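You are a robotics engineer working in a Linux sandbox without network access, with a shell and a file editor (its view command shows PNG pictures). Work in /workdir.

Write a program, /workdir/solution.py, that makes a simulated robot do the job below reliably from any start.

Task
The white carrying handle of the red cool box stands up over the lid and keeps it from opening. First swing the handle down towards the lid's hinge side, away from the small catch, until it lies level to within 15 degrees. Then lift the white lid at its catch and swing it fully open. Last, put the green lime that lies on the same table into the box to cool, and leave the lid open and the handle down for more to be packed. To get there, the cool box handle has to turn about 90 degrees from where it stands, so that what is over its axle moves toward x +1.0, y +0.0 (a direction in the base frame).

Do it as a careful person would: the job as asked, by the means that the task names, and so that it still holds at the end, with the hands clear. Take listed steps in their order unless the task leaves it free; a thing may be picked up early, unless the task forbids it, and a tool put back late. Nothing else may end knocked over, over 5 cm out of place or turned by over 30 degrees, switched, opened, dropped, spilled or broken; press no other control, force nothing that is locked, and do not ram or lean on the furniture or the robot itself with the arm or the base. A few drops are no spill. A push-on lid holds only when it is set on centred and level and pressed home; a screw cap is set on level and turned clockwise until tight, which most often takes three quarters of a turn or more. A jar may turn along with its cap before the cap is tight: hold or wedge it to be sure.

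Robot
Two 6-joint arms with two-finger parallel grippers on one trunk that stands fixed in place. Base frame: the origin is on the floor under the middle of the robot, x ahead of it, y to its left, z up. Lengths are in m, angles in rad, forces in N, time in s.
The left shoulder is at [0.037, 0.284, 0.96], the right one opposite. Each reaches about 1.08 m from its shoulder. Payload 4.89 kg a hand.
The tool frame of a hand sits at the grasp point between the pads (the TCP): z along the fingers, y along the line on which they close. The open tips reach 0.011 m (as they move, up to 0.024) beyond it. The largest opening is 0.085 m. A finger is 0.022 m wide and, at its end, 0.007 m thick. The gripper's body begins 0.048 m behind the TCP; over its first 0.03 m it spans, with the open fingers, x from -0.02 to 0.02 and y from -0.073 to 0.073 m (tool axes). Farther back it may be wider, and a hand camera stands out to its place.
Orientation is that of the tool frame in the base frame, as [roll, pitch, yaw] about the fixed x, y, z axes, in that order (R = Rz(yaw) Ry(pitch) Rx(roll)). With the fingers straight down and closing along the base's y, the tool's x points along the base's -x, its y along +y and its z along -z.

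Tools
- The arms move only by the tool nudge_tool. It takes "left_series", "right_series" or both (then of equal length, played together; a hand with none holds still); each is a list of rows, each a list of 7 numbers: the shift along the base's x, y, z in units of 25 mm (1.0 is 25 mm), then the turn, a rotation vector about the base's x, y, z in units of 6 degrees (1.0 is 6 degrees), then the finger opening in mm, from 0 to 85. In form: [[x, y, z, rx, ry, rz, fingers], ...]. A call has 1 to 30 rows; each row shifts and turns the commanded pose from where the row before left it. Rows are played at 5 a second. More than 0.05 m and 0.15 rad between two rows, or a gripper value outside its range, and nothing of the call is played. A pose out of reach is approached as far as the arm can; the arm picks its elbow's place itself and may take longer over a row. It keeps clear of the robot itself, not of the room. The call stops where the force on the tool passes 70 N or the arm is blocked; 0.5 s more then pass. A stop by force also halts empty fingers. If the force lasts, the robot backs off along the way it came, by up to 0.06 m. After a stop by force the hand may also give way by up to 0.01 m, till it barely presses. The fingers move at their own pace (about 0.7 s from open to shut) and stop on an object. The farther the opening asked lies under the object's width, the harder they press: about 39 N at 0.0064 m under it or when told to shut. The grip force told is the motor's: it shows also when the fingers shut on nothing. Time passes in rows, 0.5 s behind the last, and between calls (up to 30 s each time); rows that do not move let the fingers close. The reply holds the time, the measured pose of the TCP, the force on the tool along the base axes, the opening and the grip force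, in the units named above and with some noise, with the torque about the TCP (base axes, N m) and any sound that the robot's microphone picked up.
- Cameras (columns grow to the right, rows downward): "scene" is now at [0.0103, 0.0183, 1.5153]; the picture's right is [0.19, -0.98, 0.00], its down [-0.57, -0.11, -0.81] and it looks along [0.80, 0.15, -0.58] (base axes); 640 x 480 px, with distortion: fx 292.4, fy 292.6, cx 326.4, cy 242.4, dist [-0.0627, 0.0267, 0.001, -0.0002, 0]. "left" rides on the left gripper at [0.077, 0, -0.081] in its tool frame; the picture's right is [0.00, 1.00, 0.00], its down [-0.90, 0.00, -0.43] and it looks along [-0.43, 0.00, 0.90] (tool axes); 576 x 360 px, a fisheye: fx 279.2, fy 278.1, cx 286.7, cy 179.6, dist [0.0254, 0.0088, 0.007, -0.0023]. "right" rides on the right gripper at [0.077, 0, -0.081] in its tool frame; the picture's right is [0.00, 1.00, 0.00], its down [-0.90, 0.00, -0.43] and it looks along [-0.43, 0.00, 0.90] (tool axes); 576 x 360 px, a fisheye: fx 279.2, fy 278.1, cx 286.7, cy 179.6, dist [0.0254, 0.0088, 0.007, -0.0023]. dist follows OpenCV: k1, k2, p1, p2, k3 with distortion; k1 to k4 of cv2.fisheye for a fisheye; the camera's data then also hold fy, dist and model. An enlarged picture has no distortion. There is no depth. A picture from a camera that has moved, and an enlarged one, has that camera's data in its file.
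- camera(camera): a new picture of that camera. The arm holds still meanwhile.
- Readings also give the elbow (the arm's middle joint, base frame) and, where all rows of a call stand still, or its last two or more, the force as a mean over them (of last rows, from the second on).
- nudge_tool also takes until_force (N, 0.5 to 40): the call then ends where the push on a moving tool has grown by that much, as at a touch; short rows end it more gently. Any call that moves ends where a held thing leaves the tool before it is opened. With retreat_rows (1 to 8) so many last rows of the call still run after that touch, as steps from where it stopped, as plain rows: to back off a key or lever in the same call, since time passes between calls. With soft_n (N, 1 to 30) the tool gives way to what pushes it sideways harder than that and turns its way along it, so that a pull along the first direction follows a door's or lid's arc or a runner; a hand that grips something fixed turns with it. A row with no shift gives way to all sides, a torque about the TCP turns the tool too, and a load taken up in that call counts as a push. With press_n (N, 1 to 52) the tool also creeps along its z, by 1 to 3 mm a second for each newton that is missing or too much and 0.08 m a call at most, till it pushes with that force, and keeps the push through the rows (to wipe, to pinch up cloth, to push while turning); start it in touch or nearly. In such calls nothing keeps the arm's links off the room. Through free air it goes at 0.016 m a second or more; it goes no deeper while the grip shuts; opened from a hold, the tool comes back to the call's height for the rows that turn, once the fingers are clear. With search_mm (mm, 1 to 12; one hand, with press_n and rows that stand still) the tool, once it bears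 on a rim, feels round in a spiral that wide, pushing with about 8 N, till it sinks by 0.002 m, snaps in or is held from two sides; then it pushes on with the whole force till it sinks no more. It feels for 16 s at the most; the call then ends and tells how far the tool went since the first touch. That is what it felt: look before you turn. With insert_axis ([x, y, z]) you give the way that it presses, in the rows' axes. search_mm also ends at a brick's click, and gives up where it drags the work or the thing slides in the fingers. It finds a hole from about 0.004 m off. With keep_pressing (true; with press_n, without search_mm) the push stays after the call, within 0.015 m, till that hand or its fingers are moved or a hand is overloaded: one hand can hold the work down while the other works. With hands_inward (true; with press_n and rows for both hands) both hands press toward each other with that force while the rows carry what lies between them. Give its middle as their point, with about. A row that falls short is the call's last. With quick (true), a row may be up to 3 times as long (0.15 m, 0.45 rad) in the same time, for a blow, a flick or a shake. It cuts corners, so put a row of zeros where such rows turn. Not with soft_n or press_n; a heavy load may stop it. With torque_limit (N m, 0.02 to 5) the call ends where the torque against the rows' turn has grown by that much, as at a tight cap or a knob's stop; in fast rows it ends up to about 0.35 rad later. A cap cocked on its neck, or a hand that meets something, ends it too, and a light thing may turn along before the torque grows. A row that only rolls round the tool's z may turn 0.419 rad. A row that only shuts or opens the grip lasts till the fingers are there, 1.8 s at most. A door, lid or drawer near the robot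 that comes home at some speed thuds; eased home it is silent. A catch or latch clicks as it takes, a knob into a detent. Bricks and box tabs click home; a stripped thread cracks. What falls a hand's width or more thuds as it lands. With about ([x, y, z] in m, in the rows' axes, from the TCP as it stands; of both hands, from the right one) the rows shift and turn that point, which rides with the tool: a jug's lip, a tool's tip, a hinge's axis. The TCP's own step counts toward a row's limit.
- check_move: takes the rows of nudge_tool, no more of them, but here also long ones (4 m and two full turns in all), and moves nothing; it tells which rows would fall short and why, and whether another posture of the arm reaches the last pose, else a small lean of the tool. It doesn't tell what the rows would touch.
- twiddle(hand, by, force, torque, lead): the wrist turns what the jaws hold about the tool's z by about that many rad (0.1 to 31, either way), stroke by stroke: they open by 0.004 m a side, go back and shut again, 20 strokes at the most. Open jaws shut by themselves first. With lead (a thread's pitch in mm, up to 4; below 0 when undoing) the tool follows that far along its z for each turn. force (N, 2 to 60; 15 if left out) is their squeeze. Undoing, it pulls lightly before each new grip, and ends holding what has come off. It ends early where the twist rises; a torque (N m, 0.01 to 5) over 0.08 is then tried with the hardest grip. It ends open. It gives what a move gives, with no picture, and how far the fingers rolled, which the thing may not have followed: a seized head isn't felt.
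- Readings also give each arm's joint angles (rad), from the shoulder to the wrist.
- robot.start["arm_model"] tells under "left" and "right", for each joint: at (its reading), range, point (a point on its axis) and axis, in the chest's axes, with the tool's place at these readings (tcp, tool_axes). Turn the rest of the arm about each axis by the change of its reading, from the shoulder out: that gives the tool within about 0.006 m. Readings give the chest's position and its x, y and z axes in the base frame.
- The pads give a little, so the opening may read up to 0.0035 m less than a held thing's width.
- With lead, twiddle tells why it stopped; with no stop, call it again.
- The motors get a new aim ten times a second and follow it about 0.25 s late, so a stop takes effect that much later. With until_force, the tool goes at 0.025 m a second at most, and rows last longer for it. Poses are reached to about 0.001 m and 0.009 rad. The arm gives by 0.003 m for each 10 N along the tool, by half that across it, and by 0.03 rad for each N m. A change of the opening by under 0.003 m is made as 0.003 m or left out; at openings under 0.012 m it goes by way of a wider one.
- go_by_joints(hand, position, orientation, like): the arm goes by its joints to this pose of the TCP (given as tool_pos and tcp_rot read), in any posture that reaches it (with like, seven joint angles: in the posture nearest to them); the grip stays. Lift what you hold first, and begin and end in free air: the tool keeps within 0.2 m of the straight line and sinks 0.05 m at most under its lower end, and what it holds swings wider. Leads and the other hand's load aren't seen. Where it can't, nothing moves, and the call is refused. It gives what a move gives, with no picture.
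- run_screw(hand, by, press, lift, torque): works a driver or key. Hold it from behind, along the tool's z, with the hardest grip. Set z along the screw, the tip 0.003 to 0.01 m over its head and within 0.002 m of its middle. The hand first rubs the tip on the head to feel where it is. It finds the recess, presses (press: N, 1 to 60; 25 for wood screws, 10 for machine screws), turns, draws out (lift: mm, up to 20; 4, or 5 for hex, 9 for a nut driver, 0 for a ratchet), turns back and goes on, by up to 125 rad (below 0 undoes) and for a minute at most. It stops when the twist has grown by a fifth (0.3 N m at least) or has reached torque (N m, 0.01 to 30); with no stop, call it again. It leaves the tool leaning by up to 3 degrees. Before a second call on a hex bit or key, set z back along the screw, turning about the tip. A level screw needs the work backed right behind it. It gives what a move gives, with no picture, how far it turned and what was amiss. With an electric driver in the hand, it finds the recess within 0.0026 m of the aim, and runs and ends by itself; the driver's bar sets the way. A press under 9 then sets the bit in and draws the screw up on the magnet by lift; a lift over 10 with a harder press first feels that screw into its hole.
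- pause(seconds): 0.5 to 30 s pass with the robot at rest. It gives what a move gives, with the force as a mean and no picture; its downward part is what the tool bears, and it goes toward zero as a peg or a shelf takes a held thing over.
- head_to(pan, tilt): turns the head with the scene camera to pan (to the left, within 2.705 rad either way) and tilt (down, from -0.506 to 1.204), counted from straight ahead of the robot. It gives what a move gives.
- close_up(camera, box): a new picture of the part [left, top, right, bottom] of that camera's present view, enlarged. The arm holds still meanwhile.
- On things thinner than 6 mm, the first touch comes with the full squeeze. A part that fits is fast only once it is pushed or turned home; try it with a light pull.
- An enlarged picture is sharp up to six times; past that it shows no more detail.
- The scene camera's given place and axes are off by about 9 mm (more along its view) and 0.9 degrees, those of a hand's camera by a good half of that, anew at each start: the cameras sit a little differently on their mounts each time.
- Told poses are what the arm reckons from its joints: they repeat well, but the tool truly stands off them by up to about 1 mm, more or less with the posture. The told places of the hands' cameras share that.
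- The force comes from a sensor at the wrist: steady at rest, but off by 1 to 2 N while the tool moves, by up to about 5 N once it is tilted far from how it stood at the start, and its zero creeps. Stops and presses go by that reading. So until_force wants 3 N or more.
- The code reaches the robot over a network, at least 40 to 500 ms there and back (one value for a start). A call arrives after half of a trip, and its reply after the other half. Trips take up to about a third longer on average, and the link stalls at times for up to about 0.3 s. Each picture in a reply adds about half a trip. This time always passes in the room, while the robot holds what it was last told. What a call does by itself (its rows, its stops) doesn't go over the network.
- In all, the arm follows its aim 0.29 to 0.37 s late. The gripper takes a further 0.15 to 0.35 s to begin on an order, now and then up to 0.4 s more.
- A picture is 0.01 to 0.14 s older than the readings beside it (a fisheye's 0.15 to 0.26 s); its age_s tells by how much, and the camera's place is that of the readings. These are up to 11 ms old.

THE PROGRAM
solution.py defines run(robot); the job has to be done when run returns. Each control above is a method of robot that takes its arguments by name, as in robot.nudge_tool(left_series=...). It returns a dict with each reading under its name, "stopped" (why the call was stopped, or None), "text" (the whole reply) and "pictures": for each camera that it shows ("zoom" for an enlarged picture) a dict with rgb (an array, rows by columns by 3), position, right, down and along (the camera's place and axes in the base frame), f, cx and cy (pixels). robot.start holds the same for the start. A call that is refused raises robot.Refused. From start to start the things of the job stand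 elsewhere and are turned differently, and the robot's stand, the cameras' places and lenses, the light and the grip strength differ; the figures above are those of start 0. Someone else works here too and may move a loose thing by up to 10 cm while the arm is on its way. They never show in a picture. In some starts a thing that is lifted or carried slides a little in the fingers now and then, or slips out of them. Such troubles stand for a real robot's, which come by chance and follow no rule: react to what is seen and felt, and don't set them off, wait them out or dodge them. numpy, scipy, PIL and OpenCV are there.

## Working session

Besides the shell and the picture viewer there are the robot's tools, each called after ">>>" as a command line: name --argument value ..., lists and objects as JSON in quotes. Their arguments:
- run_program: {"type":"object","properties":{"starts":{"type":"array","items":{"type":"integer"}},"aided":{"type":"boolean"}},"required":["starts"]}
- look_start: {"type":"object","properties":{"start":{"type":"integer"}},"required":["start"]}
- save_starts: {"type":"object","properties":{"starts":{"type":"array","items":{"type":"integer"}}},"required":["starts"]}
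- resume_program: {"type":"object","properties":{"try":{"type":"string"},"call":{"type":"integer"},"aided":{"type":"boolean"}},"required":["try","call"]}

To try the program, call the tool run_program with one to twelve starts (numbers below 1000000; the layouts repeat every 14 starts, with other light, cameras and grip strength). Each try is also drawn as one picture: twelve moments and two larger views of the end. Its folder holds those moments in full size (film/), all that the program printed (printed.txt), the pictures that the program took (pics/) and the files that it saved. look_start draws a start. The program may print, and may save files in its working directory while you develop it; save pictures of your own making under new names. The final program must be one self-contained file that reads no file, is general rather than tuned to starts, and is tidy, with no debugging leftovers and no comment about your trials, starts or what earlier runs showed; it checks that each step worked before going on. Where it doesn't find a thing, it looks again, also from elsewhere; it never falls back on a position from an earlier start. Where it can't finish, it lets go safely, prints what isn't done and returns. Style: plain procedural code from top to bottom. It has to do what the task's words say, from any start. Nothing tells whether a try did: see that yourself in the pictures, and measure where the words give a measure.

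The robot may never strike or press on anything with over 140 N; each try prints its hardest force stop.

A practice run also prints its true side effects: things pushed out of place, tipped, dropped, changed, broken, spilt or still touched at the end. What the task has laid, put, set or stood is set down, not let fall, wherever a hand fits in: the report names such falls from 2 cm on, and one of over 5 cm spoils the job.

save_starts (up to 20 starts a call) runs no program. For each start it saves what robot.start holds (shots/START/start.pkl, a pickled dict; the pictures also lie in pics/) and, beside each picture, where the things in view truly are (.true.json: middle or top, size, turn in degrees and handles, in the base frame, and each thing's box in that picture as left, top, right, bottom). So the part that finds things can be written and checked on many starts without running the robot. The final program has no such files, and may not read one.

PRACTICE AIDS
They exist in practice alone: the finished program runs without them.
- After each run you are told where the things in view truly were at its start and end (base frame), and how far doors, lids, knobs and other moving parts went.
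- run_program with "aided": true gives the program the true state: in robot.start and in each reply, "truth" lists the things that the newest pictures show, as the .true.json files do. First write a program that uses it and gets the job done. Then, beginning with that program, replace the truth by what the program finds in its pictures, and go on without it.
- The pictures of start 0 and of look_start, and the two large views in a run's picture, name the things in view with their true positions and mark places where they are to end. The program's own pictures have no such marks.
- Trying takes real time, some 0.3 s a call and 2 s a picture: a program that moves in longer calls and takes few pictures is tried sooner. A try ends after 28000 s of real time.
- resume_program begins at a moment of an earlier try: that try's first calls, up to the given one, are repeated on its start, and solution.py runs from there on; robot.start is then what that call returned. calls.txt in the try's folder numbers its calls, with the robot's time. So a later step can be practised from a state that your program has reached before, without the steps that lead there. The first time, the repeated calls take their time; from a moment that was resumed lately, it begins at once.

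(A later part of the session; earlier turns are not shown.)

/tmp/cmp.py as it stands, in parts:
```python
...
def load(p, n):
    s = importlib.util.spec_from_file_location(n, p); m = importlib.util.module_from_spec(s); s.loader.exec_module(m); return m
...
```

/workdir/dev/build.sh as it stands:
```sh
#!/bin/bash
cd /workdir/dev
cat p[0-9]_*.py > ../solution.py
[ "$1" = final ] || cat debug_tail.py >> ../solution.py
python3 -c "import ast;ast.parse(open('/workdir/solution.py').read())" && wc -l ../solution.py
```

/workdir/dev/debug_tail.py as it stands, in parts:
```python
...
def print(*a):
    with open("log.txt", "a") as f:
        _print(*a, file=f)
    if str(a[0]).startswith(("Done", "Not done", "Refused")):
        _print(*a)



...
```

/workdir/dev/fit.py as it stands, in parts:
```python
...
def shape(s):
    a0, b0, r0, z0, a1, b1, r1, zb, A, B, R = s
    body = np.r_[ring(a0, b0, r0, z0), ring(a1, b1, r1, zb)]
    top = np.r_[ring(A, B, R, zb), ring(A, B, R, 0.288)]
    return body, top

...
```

>>> run_program --starts '[1008,1009,1010,1011,1012,1013,1014,1015,1016,1017,1018,1019]'

```text
start 1008: the program ran to its end; ended at 354 s after 153 calls; force stops 0; side effects: none; picture: runs/023_start1008/film.png
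truly, at the start (base frame, m): cool box handle middle [0.576, 0.195, 1.124], turned to 0.0 degrees (shut -96.0, open 96.0); cool box lid middle [0.575, 0.192, 1.075], turned to -0.0 degrees (shut 0.0, open 105.0); lime middle [0.654, -0.297, 0.773], turned -150.0 degrees; cool box middle [0.576, 0.192, 0.894], turned -91.0 degrees
truly, at the end (base frame, m): cool box handle middle [0.712, 0.192, 0.974], turned to -96.0 degrees (shut -96.0, open 96.0); cool box lid middle [0.774, 0.189, 1.157], turned to 105.0 degrees (shut 0.0, open 105.0); lime middle [0.542, 0.19, 0.8], turned 9.0 degrees; cool box middle [0.576, 0.192, 0.894], turned -91.0 degrees
truly, parts that move: cool box handle turns from -96 (shut) to 96 (open) degrees: 0 at the start, -96 to 0 on the way, -96 at the end; cool box lid turns from 0 (shut) to 105 (open) degrees: -0 at the start, -0 to 105 on the way, 105 at the end
Done: the handle is down, the lid is open and the lime is in the box.

start 1009: the program ran to its end; ended at 311 s after 152 calls; force stops 0; side effects: none; picture: runs/023_start1009/film.png
truly, at the start (base frame, m): cool box handle middle [0.556, 0.21, 1.124], turned to 0.0 degrees (shut -96.0, open 96.0); cool box lid middle [0.555, 0.207, 1.075], turned to -0.0 degrees (shut 0.0, open 105.0); lime middle [0.761, -0.291, 0.773], turned -129.0 degrees; cool box middle [0.556, 0.207, 0.894], turned -79.0 degrees
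truly, at the end (base frame, m): cool box handle middle [0.689, 0.235, 0.974], turned to -96.0 degrees (shut -96.0, open 96.0); cool box lid middle [0.751, 0.245, 1.157], turned to 105.0 degrees (shut 0.0, open 105.0); lime middle [0.497, 0.208, 0.799], turned 12.0 degrees; cool box middle [0.556, 0.207, 0.894], turned -79.0 degrees
truly, parts that move: cool box handle turns from -96 (shut) to 96 (open) degrees: 0 at the start, -96 to 0 on the way, -96 at the end; cool box lid turns from 0 (shut) to 105 (open) degrees: -0 at the start, -0 to 105 on the way, 105 at the end
Done: the handle is down, the lid is open and the lime is in the box.

start 1010: the program ran to its end; ended at 374 s after 145 calls; force stops 0; side effects: none; picture: runs/023_start1010/film.png
truly, at the start (base frame, m): cool box handle middle [0.664, 0.173, 1.124], turned to 0.0 degrees (shut -96.0, open 96.0); cool box lid middle [0.664, 0.171, 1.075], turned to -0.0 degrees (shut 0.0, open 105.0); lime middle [0.564, -0.3, 0.773], turned 84.0 degrees; cool box middle [0.665, 0.171, 0.894], turned -71.0 degrees
truly, at the end (base frame, m): cool box handle middle [0.793, 0.219, 0.974], turned to -96.0 degrees (shut -96.0, open 96.0); cool box lid middle [0.853, 0.237, 1.157], turned to 105.0 degrees (shut 0.0, open 105.0); lime middle [0.655, 0.128, 0.799], turned 123.0 degrees; cool box middle [0.666, 0.171, 0.894], turned -70.0 degrees
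truly, parts that move: cool box handle turns from -96 (shut) to 96 (open) degrees: 0 at the start, -96 to 0 on the way, -96 at the end; cool box lid turns from 0 (shut) to 105 (open) degrees: -0 at the start, -0 to 105 on the way, 105 at the end
Done: the handle is down, the lid is open and the lime is in the box.

start 1011: the program ran to its end; ended at 409 s after 150 calls; force stops 0; side effects: none; picture: runs/023_start1011/film.png
truly, at the start (base frame, m): cool box handle middle [0.532, 0.145, 1.124], turned to 0.0 degrees (shut -96.0, open 96.0); cool box lid middle [0.53, 0.143, 1.075], turned to -0.0 degrees (shut 0.0, open 105.0); lime middle [0.637, -0.129, 0.773], turned 64.0 degrees; cool box middle [0.531, 0.143, 0.894], turned -105.0 degrees
truly, at the end (base frame, m): cool box handle middle [0.663, 0.111, 0.974], turned to -96.0 degrees (shut -96.0, open 96.0); cool box lid middle [0.723, 0.092, 1.157], turned to 105.0 degrees (shut 0.0, open 105.0); lime middle [0.502, 0.149, 0.799], turned 159.0 degrees; cool box middle [0.531, 0.143, 0.894], turned -105.0 degrees
truly, parts that move: cool box handle turns from -96 (shut) to 96 (open) degrees: 0 at the start, -96 to 0 on the way, -96 at the end; cool box lid turns from 0 (shut) to 105 (open) degrees: -0 at the start, -0 to 105 on the way, 105 at the end
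Done: the handle is down, the lid is open and the lime is in the box.

start 1012: the program ran to its end; ended at 348 s after 154 calls; force stops 0; side effects: none; picture: runs/023_start1012/film.png
truly, at the start (base frame, m): cool box handle middle [0.603, 0.228, 1.124], turned to 0.0 degrees (shut -96.0, open 96.0); cool box lid middle [0.606, 0.227, 1.075], turned to -0.0 degrees (shut 0.0, open 105.0); lime middle [0.753, -0.18, 0.773], turned 166.0 degrees; cool box middle [0.606, 0.228, 0.894], turned -4.0 degrees
truly, at the end (base frame, m): cool box handle middle [0.614, 0.368, 0.974], turned to -96.0 degrees (shut -96.0, open 96.0); cool box lid middle [0.621, 0.431, 1.157], turned to 105.0 degrees (shut 0.0, open 105.0); cool box middle [0.607, 0.233, 0.894], turned -4.0 degrees
truly, parts that move: cool box handle turns from -96 (shut) to 96 (open) degrees: 0 at the start, -96 to 0 on the way, -96 at the end; cool box lid turns from 0 (shut) to 105 (open) degrees: -0 at the start, -0 to 105 on the way, 105 at the end
Done: the handle is down, the lid is open and the lime is in the box.

start 1013: the program ran to its end; ended at 495 s after 217 calls; force stops 0; side effects: none; picture: runs/023_start1013/film.png
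truly, at the start (base frame, m): cool box handle middle [0.619, 0.235, 1.124], turned to 0.0 degrees (shut -96.0, open 96.0); cool box lid middle [0.618, 0.232, 1.075], turned to -0.0 degrees (shut 0.0, open 105.0); lime middle [0.566, -0.144, 0.773], turned 38.0 degrees; cool box middle [0.619, 0.232, 0.894], turned -89.0 degrees
truly, at the end (base frame, m): cool box handle middle [0.755, 0.236, 0.974], turned to -96.0 degrees (shut -96.0, open 96.0); cool box lid middle [0.817, 0.234, 1.157], turned to 105.0 degrees (shut 0.0, open 105.0); lime middle [0.599, 0.163, 0.799], turned 139.0 degrees; cool box middle [0.619, 0.232, 0.894], turned -89.0 degrees
truly, parts that move: cool box handle turns from -96 (shut) to 96 (open) degrees: 0 at the start, -96 to 0 on the way, -96 at the end; cool box lid turns from 0 (shut) to 105 (open) degrees: -0 at the start, -0 to 105 on the way, 105 at the end
Done: the handle is down, the lid is open and the lime is in the box.

start 1014: the program ran to its end; ended at 359 s after 143 calls; force stops 0; side effects: none; picture: runs/023_start1014/film.png
truly, at the start (base frame, m): cool box handle middle [0.622, 0.195, 1.124], turned to 0.0 degrees (shut -96.0, open 96.0); cool box lid middle [0.622, 0.193, 1.075], turned to -0.0 degrees (shut 0.0, open 105.0); lime middle [0.569, -0.195, 0.773], turned 131.0 degrees; cool box middle [0.623, 0.193, 0.894], turned -75.0 degrees
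truly, at the end (base frame, m): cool box handle middle [0.754, 0.232, 0.974], turned to -96.0 degrees (shut -96.0, open 96.0); cool box lid middle [0.816, 0.245, 1.157], turned to 105.0 degrees (shut 0.0, open 105.0); lime middle [0.597, 0.163, 0.799], turned -15.0 degrees; cool box middle [0.624, 0.193, 0.894], turned -75.0 degrees
truly, parts that move: cool box handle turns from -96 (shut) to 96 (open) degrees: 0 at the start, -96 to 0 on the way, -96 at the end; cool box lid turns from 0 (shut) to 105 (open) degrees: -0 at the start, -0 to 105 on the way, 105 at the end
Done: the handle is down, the lid is open and the lime is in the box.

start 1015: the program ran to its end; ended at 361 s after 150 calls; force stops 0; side effects: none; picture: runs/023_start1015/film.png
truly, at the start (base frame, m): cool box handle middle [0.55, 0.011, 1.124], turned to 0.0 degrees (shut -96.0, open 96.0); cool box lid middle [0.549, 0.008, 1.075], turned to -0.0 degrees (shut 0.0, open 105.0); lime middle [0.548, -0.289, 0.773], turned -177.0 degrees; cool box middle [0.55, 0.008, 0.894], turned -91.0 degrees
truly, at the end (base frame, m): cool box handle middle [0.687, 0.009, 0.974], turned to -96.0 degrees (shut -96.0, open 96.0); cool box lid middle [0.75, 0.005, 1.157], turned to 105.0 degrees (shut 0.0, open 105.0); lime middle [0.53, 0.029, 0.8], turned -79.0 degrees; cool box middle [0.551, 0.008, 0.894], turned -91.0 degrees
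truly, parts that move: cool box handle turns from -96 (shut) to 96 (open) degrees: 0 at the start, -96 to 0 on the way, -96 at the end; cool box lid turns from 0 (shut) to 105 (open) degrees: -0 at the start, -0 to 105 on the way, 105 at the end
Done: the handle is down, the lid is open and the lime is in the box.

start 1016: the program ran to its end; ended at 346 s after 145 calls; force stops 0; side effects: none; picture: runs/023_start1016/film.png
truly, at the start (base frame, m): cool box handle middle [0.64, 0.236, 1.124], turned to 0.0 degrees (shut -96.0, open 96.0); cool box lid middle [0.64, 0.234, 1.075], turned to -0.0 degrees (shut 0.0, open 105.0); lime middle [0.555, -0.325, 0.773], turned 59.0 degrees; cool box middle [0.641, 0.234, 0.894], turned -71.0 degrees
truly, at the end (base frame, m): cool box handle middle [0.77, 0.282, 0.974], turned to -96.0 degrees (shut -96.0, open 96.0); cool box lid middle [0.83, 0.3, 1.157], turned to 105.0 degrees (shut 0.0, open 105.0); lime middle [0.616, 0.222, 0.799], turned 81.0 degrees; cool box middle [0.643, 0.234, 0.894], turned -71.0 degrees
truly, parts that move: cool box handle turns from -96 (shut) to 96 (open) degrees: 0 at the start, -96 to 0 on the way, -96 at the end; cool box lid turns from 0 (shut) to 105 (open) degrees: -0 at the start, -0 to 105 on the way, 105 at the end
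Done: the handle is down, the lid is open and the lime is in the box.

start 1017: the program ran to its end; ended at 371 s after 150 calls; force stops 0; side effects: none; picture: runs/023_start1017/film.png
truly, at the start (base frame, m): cool box handle middle [0.586, 0.218, 1.124], turned to 0.0 degrees (shut -96.0, open 96.0); cool box lid middle [0.585, 0.215, 1.075], turned to -0.0 degrees (shut 0.0, open 105.0); lime middle [0.476, -0.198, 0.773], turned 68.0 degrees; cool box middle [0.586, 0.215, 0.894], turned -92.0 degrees
truly, at the end (base frame, m): cool box handle middle [0.722, 0.213, 0.974], turned to -96.0 degrees (shut -96.0, open 96.0); cool box lid middle [0.784, 0.209, 1.157], turned to 105.0 degrees (shut 0.0, open 105.0); lime middle [0.55, 0.171, 0.799], turned -85.0 degrees; cool box middle [0.586, 0.215, 0.894], turned -92.0 degrees
truly, parts that move: cool box handle turns from -96 (shut) to 96 (open) degrees: 0 at the start, -96 to 0 on the way, -96 at the end; cool box lid turns from 0 (shut) to 105 (open) degrees: -0 at the start, -0 to 105 on the way, 105 at the end
Done: the handle is down, the lid is open and the lime is in the box.

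start 1018: the program ran to its end; ended at 304 s after 145 calls; force stops 0; side effects: none; picture: runs/023_start1018/film.png
truly, at the start (base frame, m): cool box handle middle [0.577, 0.271, 1.124], turned to 0.0 degrees (shut -96.0, open 96.0); cool box lid middle [0.577, 0.268, 1.075], turned to -0.0 degrees (shut 0.0, open 105.0); lime middle [0.478, -0.17, 0.773], turned 136.0 degrees; cool box middle [0.578, 0.268, 0.894], turned -74.0 degrees
truly, at the end (base frame, m): cool box handle middle [0.708, 0.309, 0.974], turned to -96.0 degrees (shut -96.0, open 96.0); cool box lid middle [0.769, 0.324, 1.157], turned to 105.0 degrees (shut 0.0, open 105.0); lime middle [0.566, 0.21, 0.799], turned 133.0 degrees; cool box middle [0.578, 0.268, 0.894], turned -74.0 degrees
truly, parts that move: cool box handle turns from -96 (shut) to 96 (open) degrees: 0 at the start, -96 to 0 on the way, -96 at the end; cool box lid turns from 0 (shut) to 105 (open) degrees: -0 at the start, -0 to 105 on the way, 105 at the end
Done: the handle is down, the lid is open and the lime is in the box.

start 1019: the program ran to its end; ended at 332 s after 150 calls; force stops 0; side effects: none; picture: runs/023_start1019/film.png
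truly, at the start (base frame, m): cool box handle middle [0.504, 0.159, 1.124], turned to 0.0 degrees (shut -96.0, open 96.0); cool box lid middle [0.502, 0.157, 1.075], turned to -0.0 degrees (shut 0.0, open 105.0); lime middle [0.608, -0.182, 0.773], turned -79.0 degrees; cool box middle [0.503, 0.157, 0.894], turned -113.0 degrees
truly, at the end (base frame, m): cool box handle middle [0.629, 0.107, 0.974], turned to -96.0 degrees (shut -96.0, open 96.0); cool box lid middle [0.686, 0.08, 1.157], turned to 105.0 degrees (shut 0.0, open 105.0); lime middle [0.484, 0.148, 0.8], turned -57.0 degrees; cool box middle [0.503, 0.157, 0.894], turned -113.0 degrees
truly, parts that move: cool box handle turns from -96 (shut) to 96 (open) degrees: 0 at the start, -96 to 0 on the way, -96 at the end; cool box lid turns from 0 (shut) to 105 (open) degrees: -0 at the start, -0 to 105 on the way, 105 at the end
Done: the handle is down, the lid is open and the lime is in the box.
```

View /workdir/runs/023_start1012/film.png

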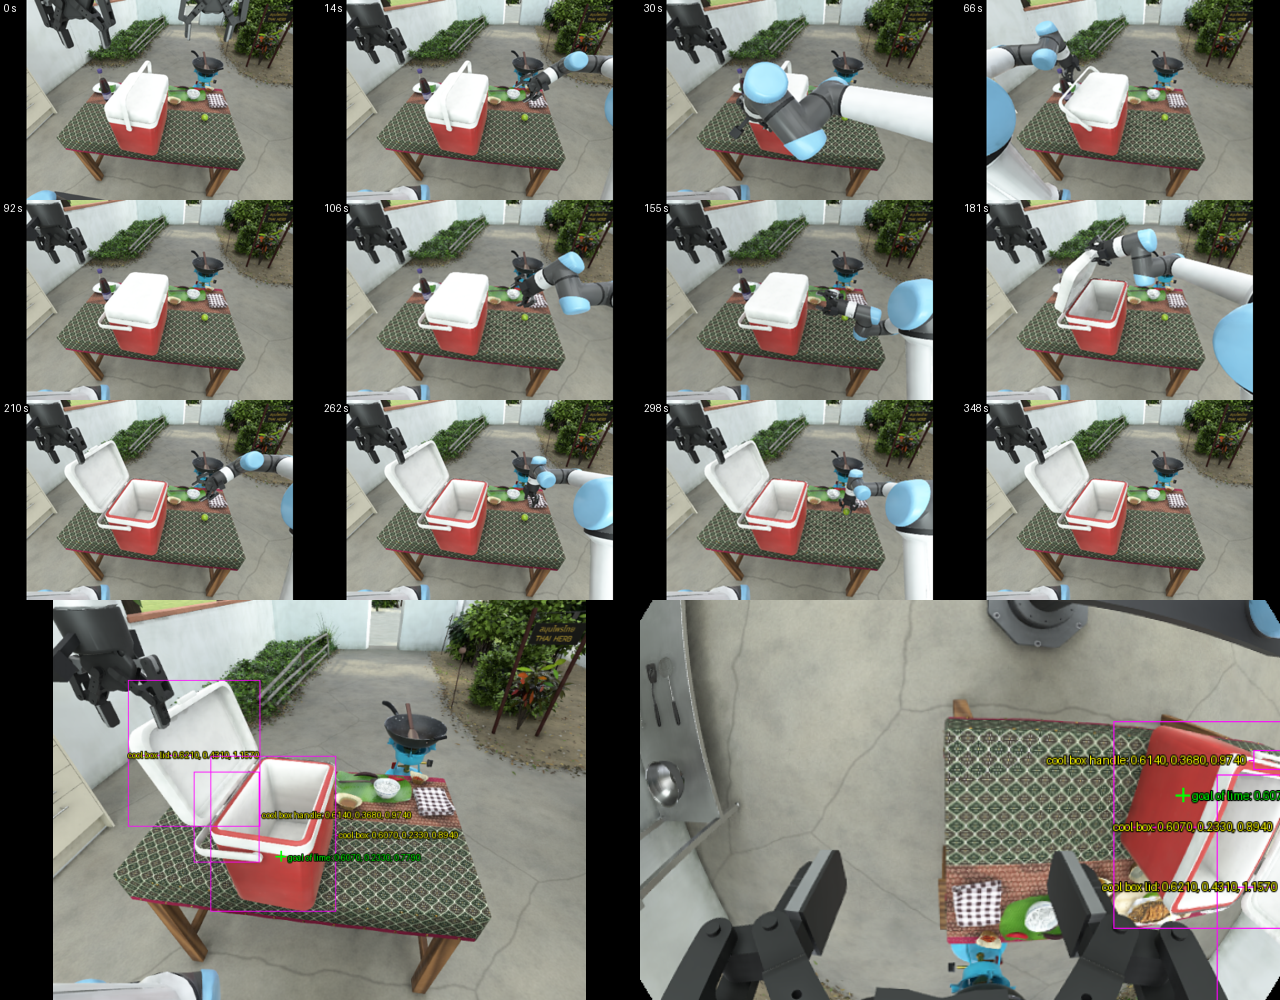

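```bash
cd /workdir/runs; ls 023_start1012/pics | tail -12; echo; cat 023_start1013/printed.txt; head -3 023_start1013/calls.txt | cut -c1-200; awk '{print}' 023_start1013/calls.txt | cut -c1-110 | sed -n '95,217p'
```

```text
139_right.json
139_right.png
142_right.json
142_right.png
163_scene.json
163_scene.png
164_left.json
164_left.png
172_right.json
172_right.png
177_scene.json
177_scene.png

Done: the handle is down, the lid is open and the lime is in the box.
1 1.1 s head_to
2 1.3 s camera
3 1.9 s camera
95 203.5 s check_move
96 209.2 s nudge_tool
97 210.4 s pause
98 210.5 s camera
99 210.7 s camera
100 211.1 s check_move
101 217.9 s nudge_tool
102 222.3 s nudge_tool
103 223.5 s pause
104 223.6 s camera
105 223.9 s check_move
106 229.5 s nudge_tool
107 231.1 s camera
108 231.5 s check_move
109 262.3 s nudge_tool
110 262.5 s camera
111 262.7 s camera
112 263.2 s check_move
113 267.6 s nudge_tool
114 268.8 s pause
115 268.9 s camera
116 269.2 s check_move
117 274.8 s nudge_tool
118 276.0 s head_to
119 276.1 s camera
120 276.6 s camera
121 276.9 s camera
122 277.3 s check_move
123 279.9 s nudge_tool
124 281.1 s pause
125 281.2 s camera
126 281.5 s camera
127 281.9 s check_move
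128 287.5 s nudge_tool
129 288.6 s pause
130 288.8 s camera
131 289.0 s camera
132 289.4 s check_move
133 296.2 s nudge_tool
134 300.6 s nudge_tool
135 301.8 s pause
136 302.0 s camera
137 302.3 s check_move
138 307.9 s nudge_tool
139 309.5 s check_move
140 310.5 s nudge_tool
141 310.6 s camera
142 311.0 s check_move
143 342.0 s nudge_tool
144 342.1 s camera
145 342.3 s camera
146 342.8 s check_move
147 347.2 s nudge_tool
148 348.4 s pause
149 348.5 s camera
150 348.8 s check_move
151 354.4 s nudge_tool
152 355.6 s head_to
153 355.7 s camera
154 356.3 s camera
155 356.5 s camera
156 356.9 s check_move
157 359.3 s nudge_tool
158 360.5 s pause
159 360.6 s camera
160 360.9 s camera
161 361.3 s check_move
162 366.9 s nudge_tool
163 368.0 s pause
164 368.2 s camera
165 368.4 s camera
166 368.9 s check_move
167 375.7 s nudge_tool
168 380.1 s nudge_tool
169 381.2 s pause
170 381.4 s camera
171 381.7 s check_move
172 387.3 s nudge_tool
173 389.3 s camera
174 389.7 s check_move
175 420.4 s nudge_tool
176 420.6 s camera
177 420.8 s camera
178 422.2 s pause
179 422.3 s camera
180 426.4 s nudge_tool
181 427.6 s pause
182 427.7 s camera
183 431.1 s nudge_tool
184 432.2 s pause
185 432.4 s camera
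186 434.1 s nudge_tool
187 435.2 s pause
188 436.9 s nudge_tool
189 438.0 s pause
190 439.7 s nudge_tool
191 440.9 s pause
192 442.5 s nudge_tool
193 443.6 s pause
194 445.3 s nudge_tool
195 446.4 s pause
196 447.9 s nudge_tool
197 449.1 s pause
198 451.1 s nudge_tool
199 451.2 s check_move
200 455.8 s nudge_tool
201 456.0 s check_move
202 461.6 s nudge_tool
203 461.7 s camera
204 462.0 s camera
205 462.3 s check_move
206 474.6 s nudge_tool
207 478.2 s nudge_tool
208 479.6 s nudge_tool
209 480.8 s pause
210 487.6 s nudge_tool
211 488.6 s nudge_tool
212 488.8 s camera
213 489.0 s check_move
214 492.4 s nudge_tool
215 494.0 s nudge_tool
216 495.1 s pause
217 495.3 s camera
```

```bash
cd /workdir/runs; ls 023_start1013/pics/*.png | sed 's/.*\///' | tr '\n' ' '; cat ../dev/mont.py; python3 - <<'EOF'
from PIL import Image
import glob
fs=['023_start1012/pics/172_right.png']+sorted(glob.glob('023_start1013/pics/*.png'))[-12:]
print(fs)
W,H=480,360
im=Image.new('RGB',(W*4,H*4))
from PIL import ImageDraw
for i,f in enumerate(fs):
    a=Image.open(f).convert('RGB'); a.thumbnail((W,H)); ImageDraw.Draw(a).text((4,4),f,fill=(255,255,0)); im.paste(a,((i%4)*W,(i//4)*H))
im.save('/tmp/m.png')
EOF
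```

```text
000_left.png 000_right.png 000_scene.png 002_scene.png 003_left.png 004_right.png 013_left.png 014_scene.png 015_left.png 016_zoom.png 021_left.png 022_scene.png 029_left.png 037_scene.png 038_right.png 050_left.png 055_scene.png 056_left.png 057_right.png 061_left.png 062_scene.png 067_left.png 068_scene.png 074_left.png 085_scene.png 086_right.png 103_scene.png 105_scene.png 106_left.png 107_right.png 111_left.png 112_scene.png 116_left.png 117_scene.png 123_left.png 126_right.png 130_scene.png 131_right.png 135_left.png 139_scene.png 140_left.png 141_right.png 145_left.png 146_scene.png 150_left.png 151_scene.png 156_left.png 162_right.png 166_scene.png 167_right.png 171_left.png 175_scene.png 176_left.png 177_right.png 181_left.png 182_scene.png 186_left.png 187_scene.png 192_left.png 195_right.png 200_scene.png 201_right.png 203_left.png 206_left.png 209_left.png 228_scene.png 229_right.png 238_left.png 243_scene.png import sys, cv2, numpy as np
out, cols, scale = sys.argv[1], int(sys.argv[2]), float(sys.argv[3])
ims = [cv2.imread(f) for f in sys.argv[4:]]
ims = [cv2.resize(i, None, fx=scale, fy=scale, interpolation=cv2.INTER_AREA if scale < 1 else cv2.INTER_CUBIC) for i in ims]
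h = max(i.shape[0] for i in ims); w = max(i.shape[1] for i in ims)
rows = (len(ims) + cols - 1) // cols
M = np.zeros((rows * h, cols * w, 3), np.uint8)
for k, i in enumerate(ims):
    M[k // cols * h:k // cols * h + i.shape[0], k % cols * w:k % cols * w + i.shape[1]] = i
cv2.imwrite(out, M)
['023_start1012/pics/172_right.png', '023_start1013/pics/187_scene.png', '023_start1013/pics/192_left.png', '023_start1013/pics/195_right.png', '023_start1013/pics/200_scene.png', '023_start1013/pics/201_right.png', '023_start1013/pics/203_left.png', '023_start1013/pics/206_left.png', '023_start1013/pics/209_left.png', '023_start1013/pics/228_scene.png', '023_start1013/pics/229_right.png', '023_start1013/pics/238_left.png', '023_start1013/pics/243_scene.png']
```

View /tmp/m.png

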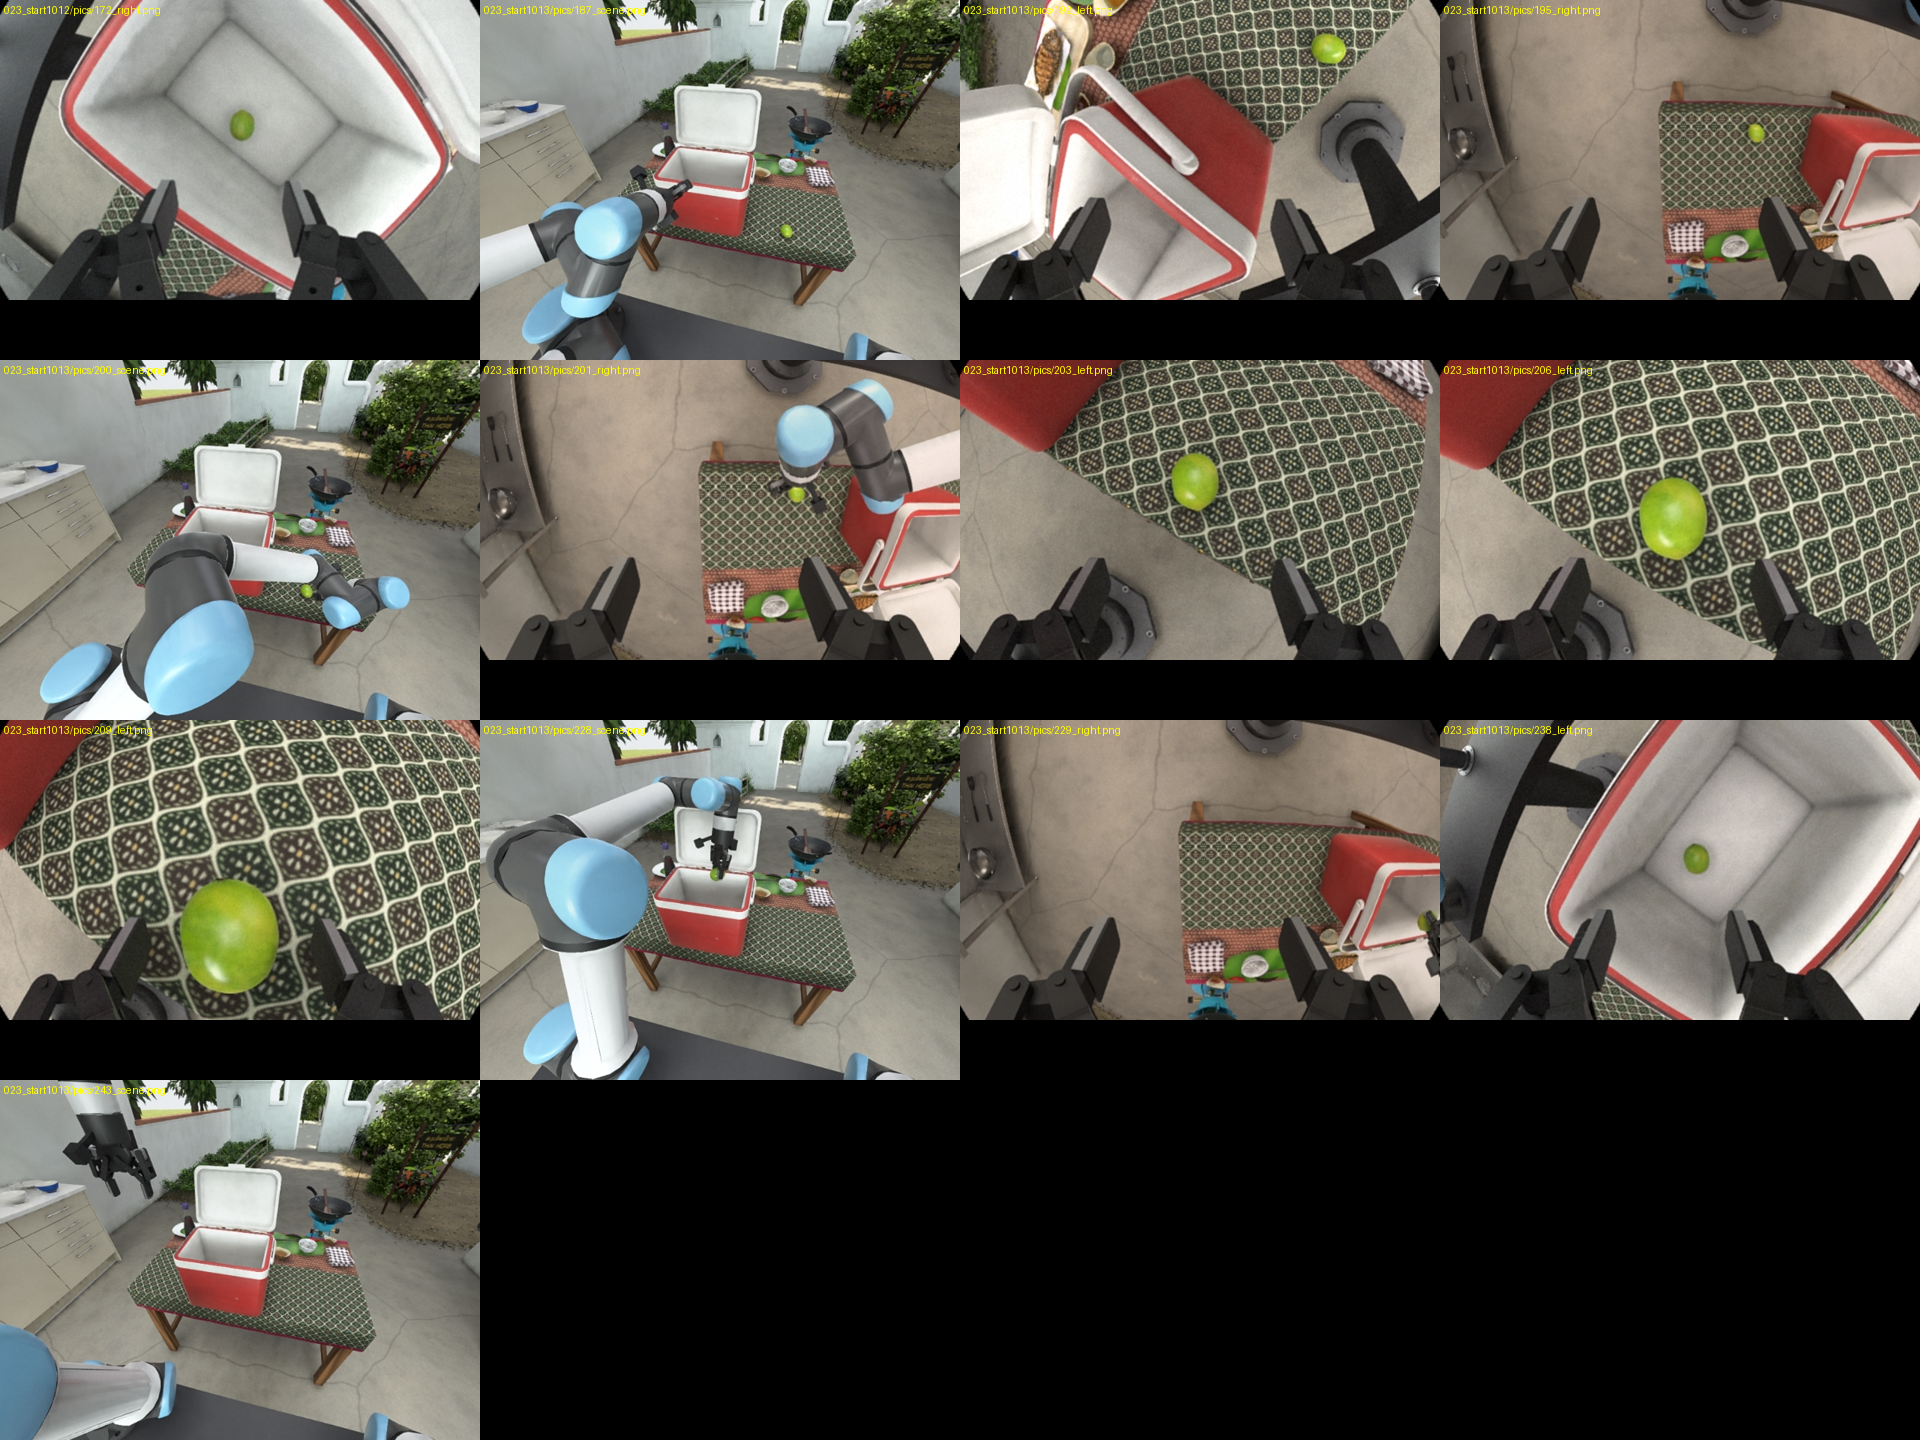

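```bash
cd /workdir/dev; cp ../solution.py ../backup/final_v1.py; cat > dump.py <<'EOF'


# ======== dump what box_moved sees, practice only
_fit = fit_box
_dumps = [0]


def fit_box(job, pictures, slack=0.0):
    if slack == 0.05:
        _dumps[0] += 1
        keep = {k: v for k, v in job.items() if k not in ("robot", "reading")}
        keep["reading"] = {k: v for k, v in job["reading"].items() if k not in ("pictures", "truth")}
        _pickle.dump((keep, pictures), open("moved%02d.pkl" % _dumps[0], "wb"))
    return _fit(job, pictures, slack)
EOF
./build.sh; cat dump.py >> ../solution.py
```

```text
1135 ../solution.py
```

>>> run_program --starts '[1013,1014,1017,1018,1010,1016,61,75,62,65,66,69]' --aided true

```text
start 1013: the program ran to its end; ended at 342 s after 151 calls; force stops 0; side effects: none; picture: runs/024_start1013/film.png
truly, at the start (base frame, m): cool box handle middle [0.619, 0.235, 1.124], turned to 0.0 degrees (shut -96.0, open 96.0); cool box lid middle [0.618, 0.232, 1.075], turned to -0.0 degrees (shut 0.0, open 105.0); lime middle [0.566, -0.144, 0.773], turned 38.0 degrees; cool box middle [0.619, 0.232, 0.894], turned -89.0 degrees
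truly, at the end (base frame, m): cool box handle middle [0.755, 0.236, 0.974], turned to -96.0 degrees (shut -96.0, open 96.0); cool box lid middle [0.817, 0.234, 1.157], turned to 105.0 degrees (shut 0.0, open 105.0); lime middle [0.596, 0.169, 0.799], turned 116.0 degrees; cool box middle [0.619, 0.232, 0.894], turned -89.0 degrees
truly, parts that move: cool box handle turns from -96 (shut) to 96 (open) degrees: 0 at the start, -96 to 0 on the way, -96 at the end; cool box lid turns from 0 (shut) to 105 (open) degrees: -0 at the start, -0 to 105 on the way, 105 at the end
Done: the handle is down, the lid is open and the lime is in the box.

start 1014: the program ran to its end; ended at 358 s after 141 calls; force stops 0; side effects: none; picture: runs/024_start1014/film.png
truly, at the start (base frame, m): cool box handle middle [0.622, 0.195, 1.124], turned to 0.0 degrees (shut -96.0, open 96.0); cool box lid middle [0.622, 0.193, 1.075], turned to -0.0 degrees (shut 0.0, open 105.0); lime middle [0.569, -0.195, 0.773], turned 131.0 degrees; cool box middle [0.623, 0.193, 0.894], turned -75.0 degrees
truly, at the end (base frame, m): cool box handle middle [0.753, 0.231, 0.974], turned to -96.0 degrees (shut -96.0, open 96.0); cool box lid middle [0.815, 0.245, 1.157], turned to 105.0 degrees (shut 0.0, open 105.0); lime middle [0.605, 0.16, 0.799], turned -61.0 degrees; cool box middle [0.623, 0.193, 0.894], turned -75.0 degrees
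truly, parts that move: cool box handle turns from -96 (shut) to 96 (open) degrees: 0 at the start, -96 to 0 on the way, -96 at the end; cool box lid turns from 0 (shut) to 105 (open) degrees: -0 at the start, -0 to 105 on the way, 105 at the end
Done: the handle is down, the lid is open and the lime is in the box.

start 1017: the program ran to its end; ended at 366 s after 150 calls; force stops 0; side effects: none; picture: runs/024_start1017/film.png
truly, at the start (base frame, m): cool box handle middle [0.586, 0.218, 1.124], turned to 0.0 degrees (shut -96.0, open 96.0); cool box lid middle [0.585, 0.215, 1.075], turned to -0.0 degrees (shut 0.0, open 105.0); lime middle [0.476, -0.198, 0.773], turned 68.0 degrees; cool box middle [0.586, 0.215, 0.894], turned -92.0 degrees
truly, at the end (base frame, m): cool box handle middle [0.722, 0.213, 0.974], turned to -96.0 degrees (shut -96.0, open 96.0); cool box lid middle [0.784, 0.209, 1.157], turned to 105.0 degrees (shut 0.0, open 105.0); lime middle [0.556, 0.163, 0.799], turned 99.0 degrees; cool box middle [0.586, 0.215, 0.894], turned -92.0 degrees
truly, parts that move: cool box handle turns from -96 (shut) to 96 (open) degrees: 0 at the start, -96 to 0 on the way, -96 at the end; cool box lid turns from 0 (shut) to 105 (open) degrees: -0 at the start, -0 to 105 on the way, 105 at the end
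Done: the handle is down, the lid is open and the lime is in the box.

start 1018: the program ran to its end; ended at 304 s after 145 calls; force stops 0; side effects: none; picture: runs/024_start1018/film.png
truly, at the start (base frame, m): cool box handle middle [0.577, 0.271, 1.124], turned to 0.0 degrees (shut -96.0, open 96.0); cool box lid middle [0.577, 0.268, 1.075], turned to -0.0 degrees (shut 0.0, open 105.0); lime middle [0.478, -0.17, 0.773], turned 136.0 degrees; cool box middle [0.578, 0.268, 0.894], turned -74.0 degrees
truly, at the end (base frame, m): cool box handle middle [0.708, 0.309, 0.974], turned to -96.0 degrees (shut -96.0, open 96.0); cool box lid middle [0.768, 0.324, 1.157], turned to 105.0 degrees (shut 0.0, open 105.0); lime middle [0.567, 0.218, 0.799], turned 129.0 degrees; cool box middle [0.578, 0.268, 0.894], turned -74.0 degrees
truly, parts that move: cool box handle turns from -96 (shut) to 96 (open) degrees: 0 at the start, -96 to 0 on the way, -96 at the end; cool box lid turns from 0 (shut) to 105 (open) degrees: -0 at the start, -0 to 105 on the way, 105 at the end
Done: the handle is down, the lid is open and the lime is in the box.

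start 1010: the program ran to its end; ended at 378 s after 147 calls; force stops 0; side effects: none; picture: runs/024_start1010/film.png
truly, at the start (base frame, m): cool box handle middle [0.664, 0.173, 1.124], turned to 0.0 degrees (shut -96.0, open 96.0); cool box lid middle [0.664, 0.171, 1.075], turned to -0.0 degrees (shut 0.0, open 105.0); lime middle [0.564, -0.3, 0.773], turned 84.0 degrees; cool box middle [0.665, 0.171, 0.894], turned -71.0 degrees
truly, at the end (base frame, m): cool box handle middle [0.793, 0.219, 0.974], turned to -96.0 degrees (shut -96.0, open 96.0); cool box lid middle [0.853, 0.237, 1.157], turned to 105.0 degrees (shut 0.0, open 105.0); lime middle [0.651, 0.123, 0.799], turned 80.0 degrees; cool box middle [0.666, 0.171, 0.894], turned -71.0 degrees
truly, parts that move: cool box handle turns from -96 (shut) to 96 (open) degrees: 0 at the start, -96 to 0 on the way, -96 at the end; cool box lid turns from 0 (shut) to 105 (open) degrees: -0 at the start, -0 to 105 on the way, 105 at the end
Done: the handle is down, the lid is open and the lime is in the box.

start 1016: the program ran to its end; ended at 345 s after 145 calls; force stops 0; side effects: none; picture: runs/024_start1016/film.png
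truly, at the start (base frame, m): cool box handle middle [0.64, 0.236, 1.124], turned to 0.0 degrees (shut -96.0, open 96.0); cool box lid middle [0.64, 0.234, 1.075], turned to -0.0 degrees (shut 0.0, open 105.0); lime middle [0.555, -0.325, 0.773], turned 59.0 degrees; cool box middle [0.641, 0.234, 0.894], turned -71.0 degrees
truly, at the end (base frame, m): cool box handle middle [0.77, 0.282, 0.974], turned to -96.0 degrees (shut -96.0, open 96.0); cool box lid middle [0.83, 0.3, 1.157], turned to 105.0 degrees (shut 0.0, open 105.0); lime middle [0.613, 0.221, 0.799], turned 81.0 degrees; cool box middle [0.643, 0.234, 0.894], turned -71.0 degrees
truly, parts that move: cool box handle turns from -96 (shut) to 96 (open) degrees: 0 at the start, -96 to 0 on the way, -96 at the end; cool box lid turns from 0 (shut) to 105 (open) degrees: -0 at the start, -0 to 105 on the way, 105 at the end
Done: the handle is down, the lid is open and the lime is in the box.

start 61: the program ran to its end; ended at 394 s after 184 calls; force stops 0; side effects: none; picture: runs/024_start61/film.png
truly, at the start (base frame, m): cool box handle middle [0.619, 0.235, 1.124], turned to 0.0 degrees (shut -96.0, open 96.0); cool box lid middle [0.618, 0.232, 1.075], turned to -0.0 degrees (shut 0.0, open 105.0); lime middle [0.566, -0.144, 0.773], turned 38.0 degrees; cool box middle [0.619, 0.232, 0.894], turned -89.0 degrees
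truly, at the end (base frame, m): cool box handle middle [0.755, 0.236, 0.974], turned to -96.0 degrees (shut -96.0, open 96.0); cool box lid middle [0.817, 0.234, 1.157], turned to 105.0 degrees (shut 0.0, open 105.0); lime middle [0.597, 0.171, 0.799], turned 122.0 degrees; cool box middle [0.619, 0.232, 0.894], turned -89.0 degrees
truly, parts that move: cool box handle turns from -96 (shut) to 96 (open) degrees: 0 at the start, -96 to 0 on the way, -96 at the end; cool box lid turns from 0 (shut) to 105 (open) degrees: -0 at the start, -0 to 105 on the way, 105 at the end
Done: the handle is down, the lid is open and the lime is in the box.

start 75: the program ran to its end; ended at 382 s after 150 calls; force stops 0; side effects: none; picture: runs/024_start75/film.png
truly, at the start (base frame, m): cool box handle middle [0.619, 0.235, 1.124], turned to 0.0 degrees (shut -96.0, open 96.0); cool box lid middle [0.618, 0.232, 1.075], turned to -0.0 degrees (shut 0.0, open 105.0); lime middle [0.566, -0.144, 0.773], turned 38.0 degrees; cool box middle [0.619, 0.232, 0.894], turned -89.0 degrees
truly, at the end (base frame, m): cool box handle middle [0.755, 0.236, 0.974], turned to -96.0 degrees (shut -96.0, open 96.0); cool box lid middle [0.817, 0.234, 1.157], turned to 105.0 degrees (shut 0.0, open 105.0); lime middle [0.591, 0.163, 0.799], turned 128.0 degrees; cool box middle [0.619, 0.232, 0.894], turned -89.0 degrees
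truly, parts that move: cool box handle turns from -96 (shut) to 96 (open) degrees: 0 at the start, -96 to 0 on the way, -96 at the end; cool box lid turns from 0 (shut) to 105 (open) degrees: -0 at the start, -0 to 105 on the way, 105 at the end
Done: the handle is down, the lid is open and the lime is in the box.

start 62: the program ran to its end; ended at 311 s after 143 calls; force stops 0; side effects: none; picture: runs/024_start62/film.png
truly, at the start (base frame, m): cool box handle middle [0.622, 0.195, 1.124], turned to 0.0 degrees (shut -96.0, open 96.0); cool box lid middle [0.622, 0.193, 1.075], turned to -0.0 degrees (shut 0.0, open 105.0); lime middle [0.569, -0.195, 0.773], turned 131.0 degrees; cool box middle [0.623, 0.193, 0.894], turned -75.0 degrees
truly, at the end (base frame, m): cool box handle middle [0.754, 0.232, 0.974], turned to -96.0 degrees (shut -96.0, open 96.0); cool box lid middle [0.815, 0.245, 1.157], turned to 105.0 degrees (shut 0.0, open 105.0); lime middle [0.611, 0.133, 0.799], turned -13.0 degrees; cool box middle [0.624, 0.193, 0.894], turned -75.0 degrees
truly, parts that move: cool box handle turns from -96 (shut) to 96 (open) degrees: 0 at the start, -96 to 0 on the way, -96 at the end; cool box lid turns from 0 (shut) to 105 (open) degrees: -0 at the start, -0 to 105 on the way, 105 at the end
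Done: the handle is down, the lid is open and the lime is in the box.

start 65: the program ran to its end; ended at 356 s after 150 calls; force stops 0; side effects: none; picture: runs/024_start65/film.png
truly, at the start (base frame, m): cool box handle middle [0.586, 0.218, 1.124], turned to 0.0 degrees (shut -96.0, open 96.0); cool box lid middle [0.585, 0.215, 1.075], turned to -0.0 degrees (shut 0.0, open 105.0); lime middle [0.476, -0.198, 0.773], turned 68.0 degrees; cool box middle [0.586, 0.215, 0.894], turned -92.0 degrees
truly, at the end (base frame, m): cool box handle middle [0.722, 0.213, 0.974], turned to -96.0 degrees (shut -96.0, open 96.0); cool box lid middle [0.784, 0.209, 1.157], turned to 105.0 degrees (shut 0.0, open 105.0); lime middle [0.559, 0.155, 0.799], turned 99.0 degrees; cool box middle [0.586, 0.215, 0.894], turned -92.0 degrees
truly, parts that move: cool box handle turns from -96 (shut) to 96 (open) degrees: 0 at the start, -96 to 0 on the way, -96 at the end; cool box lid turns from 0 (shut) to 105 (open) degrees: -0 at the start, -0 to 105 on the way, 105 at the end
Done: the handle is down, the lid is open and the lime is in the box.

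start 66: the program ran to its end; ended at 342 s after 147 calls; force stops 0; side effects: none; picture: runs/024_start66/film.png
truly, at the start (base frame, m): cool box handle middle [0.577, 0.271, 1.124], turned to 0.0 degrees (shut -96.0, open 96.0); cool box lid middle [0.577, 0.268, 1.075], turned to -0.0 degrees (shut 0.0, open 105.0); lime middle [0.478, -0.17, 0.773], turned 136.0 degrees; cool box middle [0.578, 0.268, 0.894], turned -74.0 degrees
truly, at the end (base frame, m): cool box handle middle [0.708, 0.309, 0.974], turned to -96.0 degrees (shut -96.0, open 96.0); cool box lid middle [0.768, 0.324, 1.157], turned to 105.0 degrees (shut 0.0, open 105.0); lime middle [0.562, 0.218, 0.799], turned 109.0 degrees; cool box middle [0.578, 0.268, 0.894], turned -74.0 degrees
truly, parts that move: cool box handle turns from -96 (shut) to 96 (open) degrees: 0 at the start, -96 to 0 on the way, -96 at the end; cool box lid turns from 0 (shut) to 105 (open) degrees: -0 at the start, -0 to 105 on the way, 105 at the end
Done: the handle is down, the lid is open and the lime is in the box.

start 69: the program ran to its end; ended at 356 s after 146 calls; force stops 0; side effects: none; picture: runs/024_start69/film.png
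truly, at the start (base frame, m): cool box handle middle [0.489, 0.039, 1.124], turned to 0.0 degrees (shut -96.0, open 96.0); cool box lid middle [0.487, 0.036, 1.075], turned to -0.0 degrees (shut 0.0, open 105.0); lime middle [0.391, -0.317, 0.773], turned 78.0 degrees; cool box middle [0.488, 0.036, 0.894], turned -104.0 degrees
truly, at the end (base frame, m): cool box handle middle [0.62, 0.005, 0.974], turned to -96.0 degrees (shut -96.0, open 96.0); cool box lid middle [0.68, -0.013, 1.157], turned to 105.0 degrees (shut 0.0, open 105.0); lime middle [0.454, 0.035, 0.8], turned 134.0 degrees; cool box middle [0.488, 0.036, 0.894], turned -104.0 degrees
truly, parts that move: cool box handle turns from -96 (shut) to 96 (open) degrees: 0 at the start, -96 to 0 on the way, -96 at the end; cool box lid turns from 0 (shut) to 105 (open) degrees: -0 at the start, -0 to 105 on the way, 105 at the end
Done: the handle is down, the lid is open and the lime is in the box.
```

```bash
cd /workdir/dev; cat > t_moved.py <<'EOF'
import glob, pickle, sys, numpy as np, cv2
src = ''.join(open(f).read() for f in sorted(glob.glob('/workdir/dev/p[0-9]_*.py')))
g = {}; exec(src, g)
np.set_printoptions(precision=1, suppress=True, linewidth=200)
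tiles = []
for f in sorted(glob.glob('/workdir/runs/024_*/moved*.pkl')):
    job, pics = pickle.load(open(f, 'rb'))
    t = dict(job)
    share = g['fit_box'](t, pics, 0.05)
    ch = (t["state"] - job["state"])[[0, 1, 3]] * [1, 1, 0.185]
    d = np.sqrt(np.diag(t["spread"])[[0, 1, 3]]) * [1, 1, 0.185]
    per = []
    for p in pics:
        L = g['red_outline'](job, p)
        per.append('%d:%.2f' % (len(L), np.mean(np.abs(g['misfit'](job["state"], p, L)) < 2) if len(L) else 0))
    ratio = np.max(np.abs(ch) / (0.005 + 3 * d))
    if share < 0.8 or ratio > 0.25:
        print(f.split('/')[3], f[-6:-4], 'share %.2f ratio %.2f' % (share, ratio), ch * 1000, per)
    if share < 0.6:
        row = []
        for p in pics:
            L = g['red_outline'](job, p); im = p["rgb"][..., ::-1].copy()
            if len(L):
                eye, ax = g['viewpoint'](job["state"], p)
                m = np.abs(g['misfit'](job["state"], p, L)) < 2
                for s, ok in zip(g['project'](job["state"], p, eye + L @ ax), m):
                    cv2.circle(im, tuple(int(v) for v in s), 2, (0, 255, 0) if ok else (255, 0, 255), -1)
            row.append(cv2.copyMakeBorder(im, 0, 480 - im.shape[0], 0, 640 - im.shape[1], cv2.BORDER_CONSTANT))
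        tiles.append(np.hstack(row))
if tiles: cv2.imwrite('/tmp/m.png', np.vstack(tiles[:3]))
EOF
python3 t_moved.py
```

```text
024_start1013 03 share 0.69 ratio 0.06 [ 0.3 -0.6 -1.2] ['1:1.00', '49:0.69']
024_start1014 03 share 0.00 ratio 0.00 [0. 0. 0.] ['12:1.00', '14:0.86']
024_start61 03 share 0.62 ratio 2.02 [ 16.2 -21.3 -71.4] ['3:1.00', '45:0.67']
024_start61 04 share 0.77 ratio 0.08 [-0.3 -0.8 -0.9] ['0:0.00', '65:0.77']
024_start62 03 share 0.00 ratio 0.00 [0. 0. 0.] ['15:1.00', '16:0.81']
024_start66 03 share 0.80 ratio 0.07 [-0.7 -0.6 -0.2] ['19:1.00', '84:0.80']
024_start75 03 share 0.73 ratio 0.19 [-2.1 -1.1 -1.5] ['0:0.00', '56:0.73']
```

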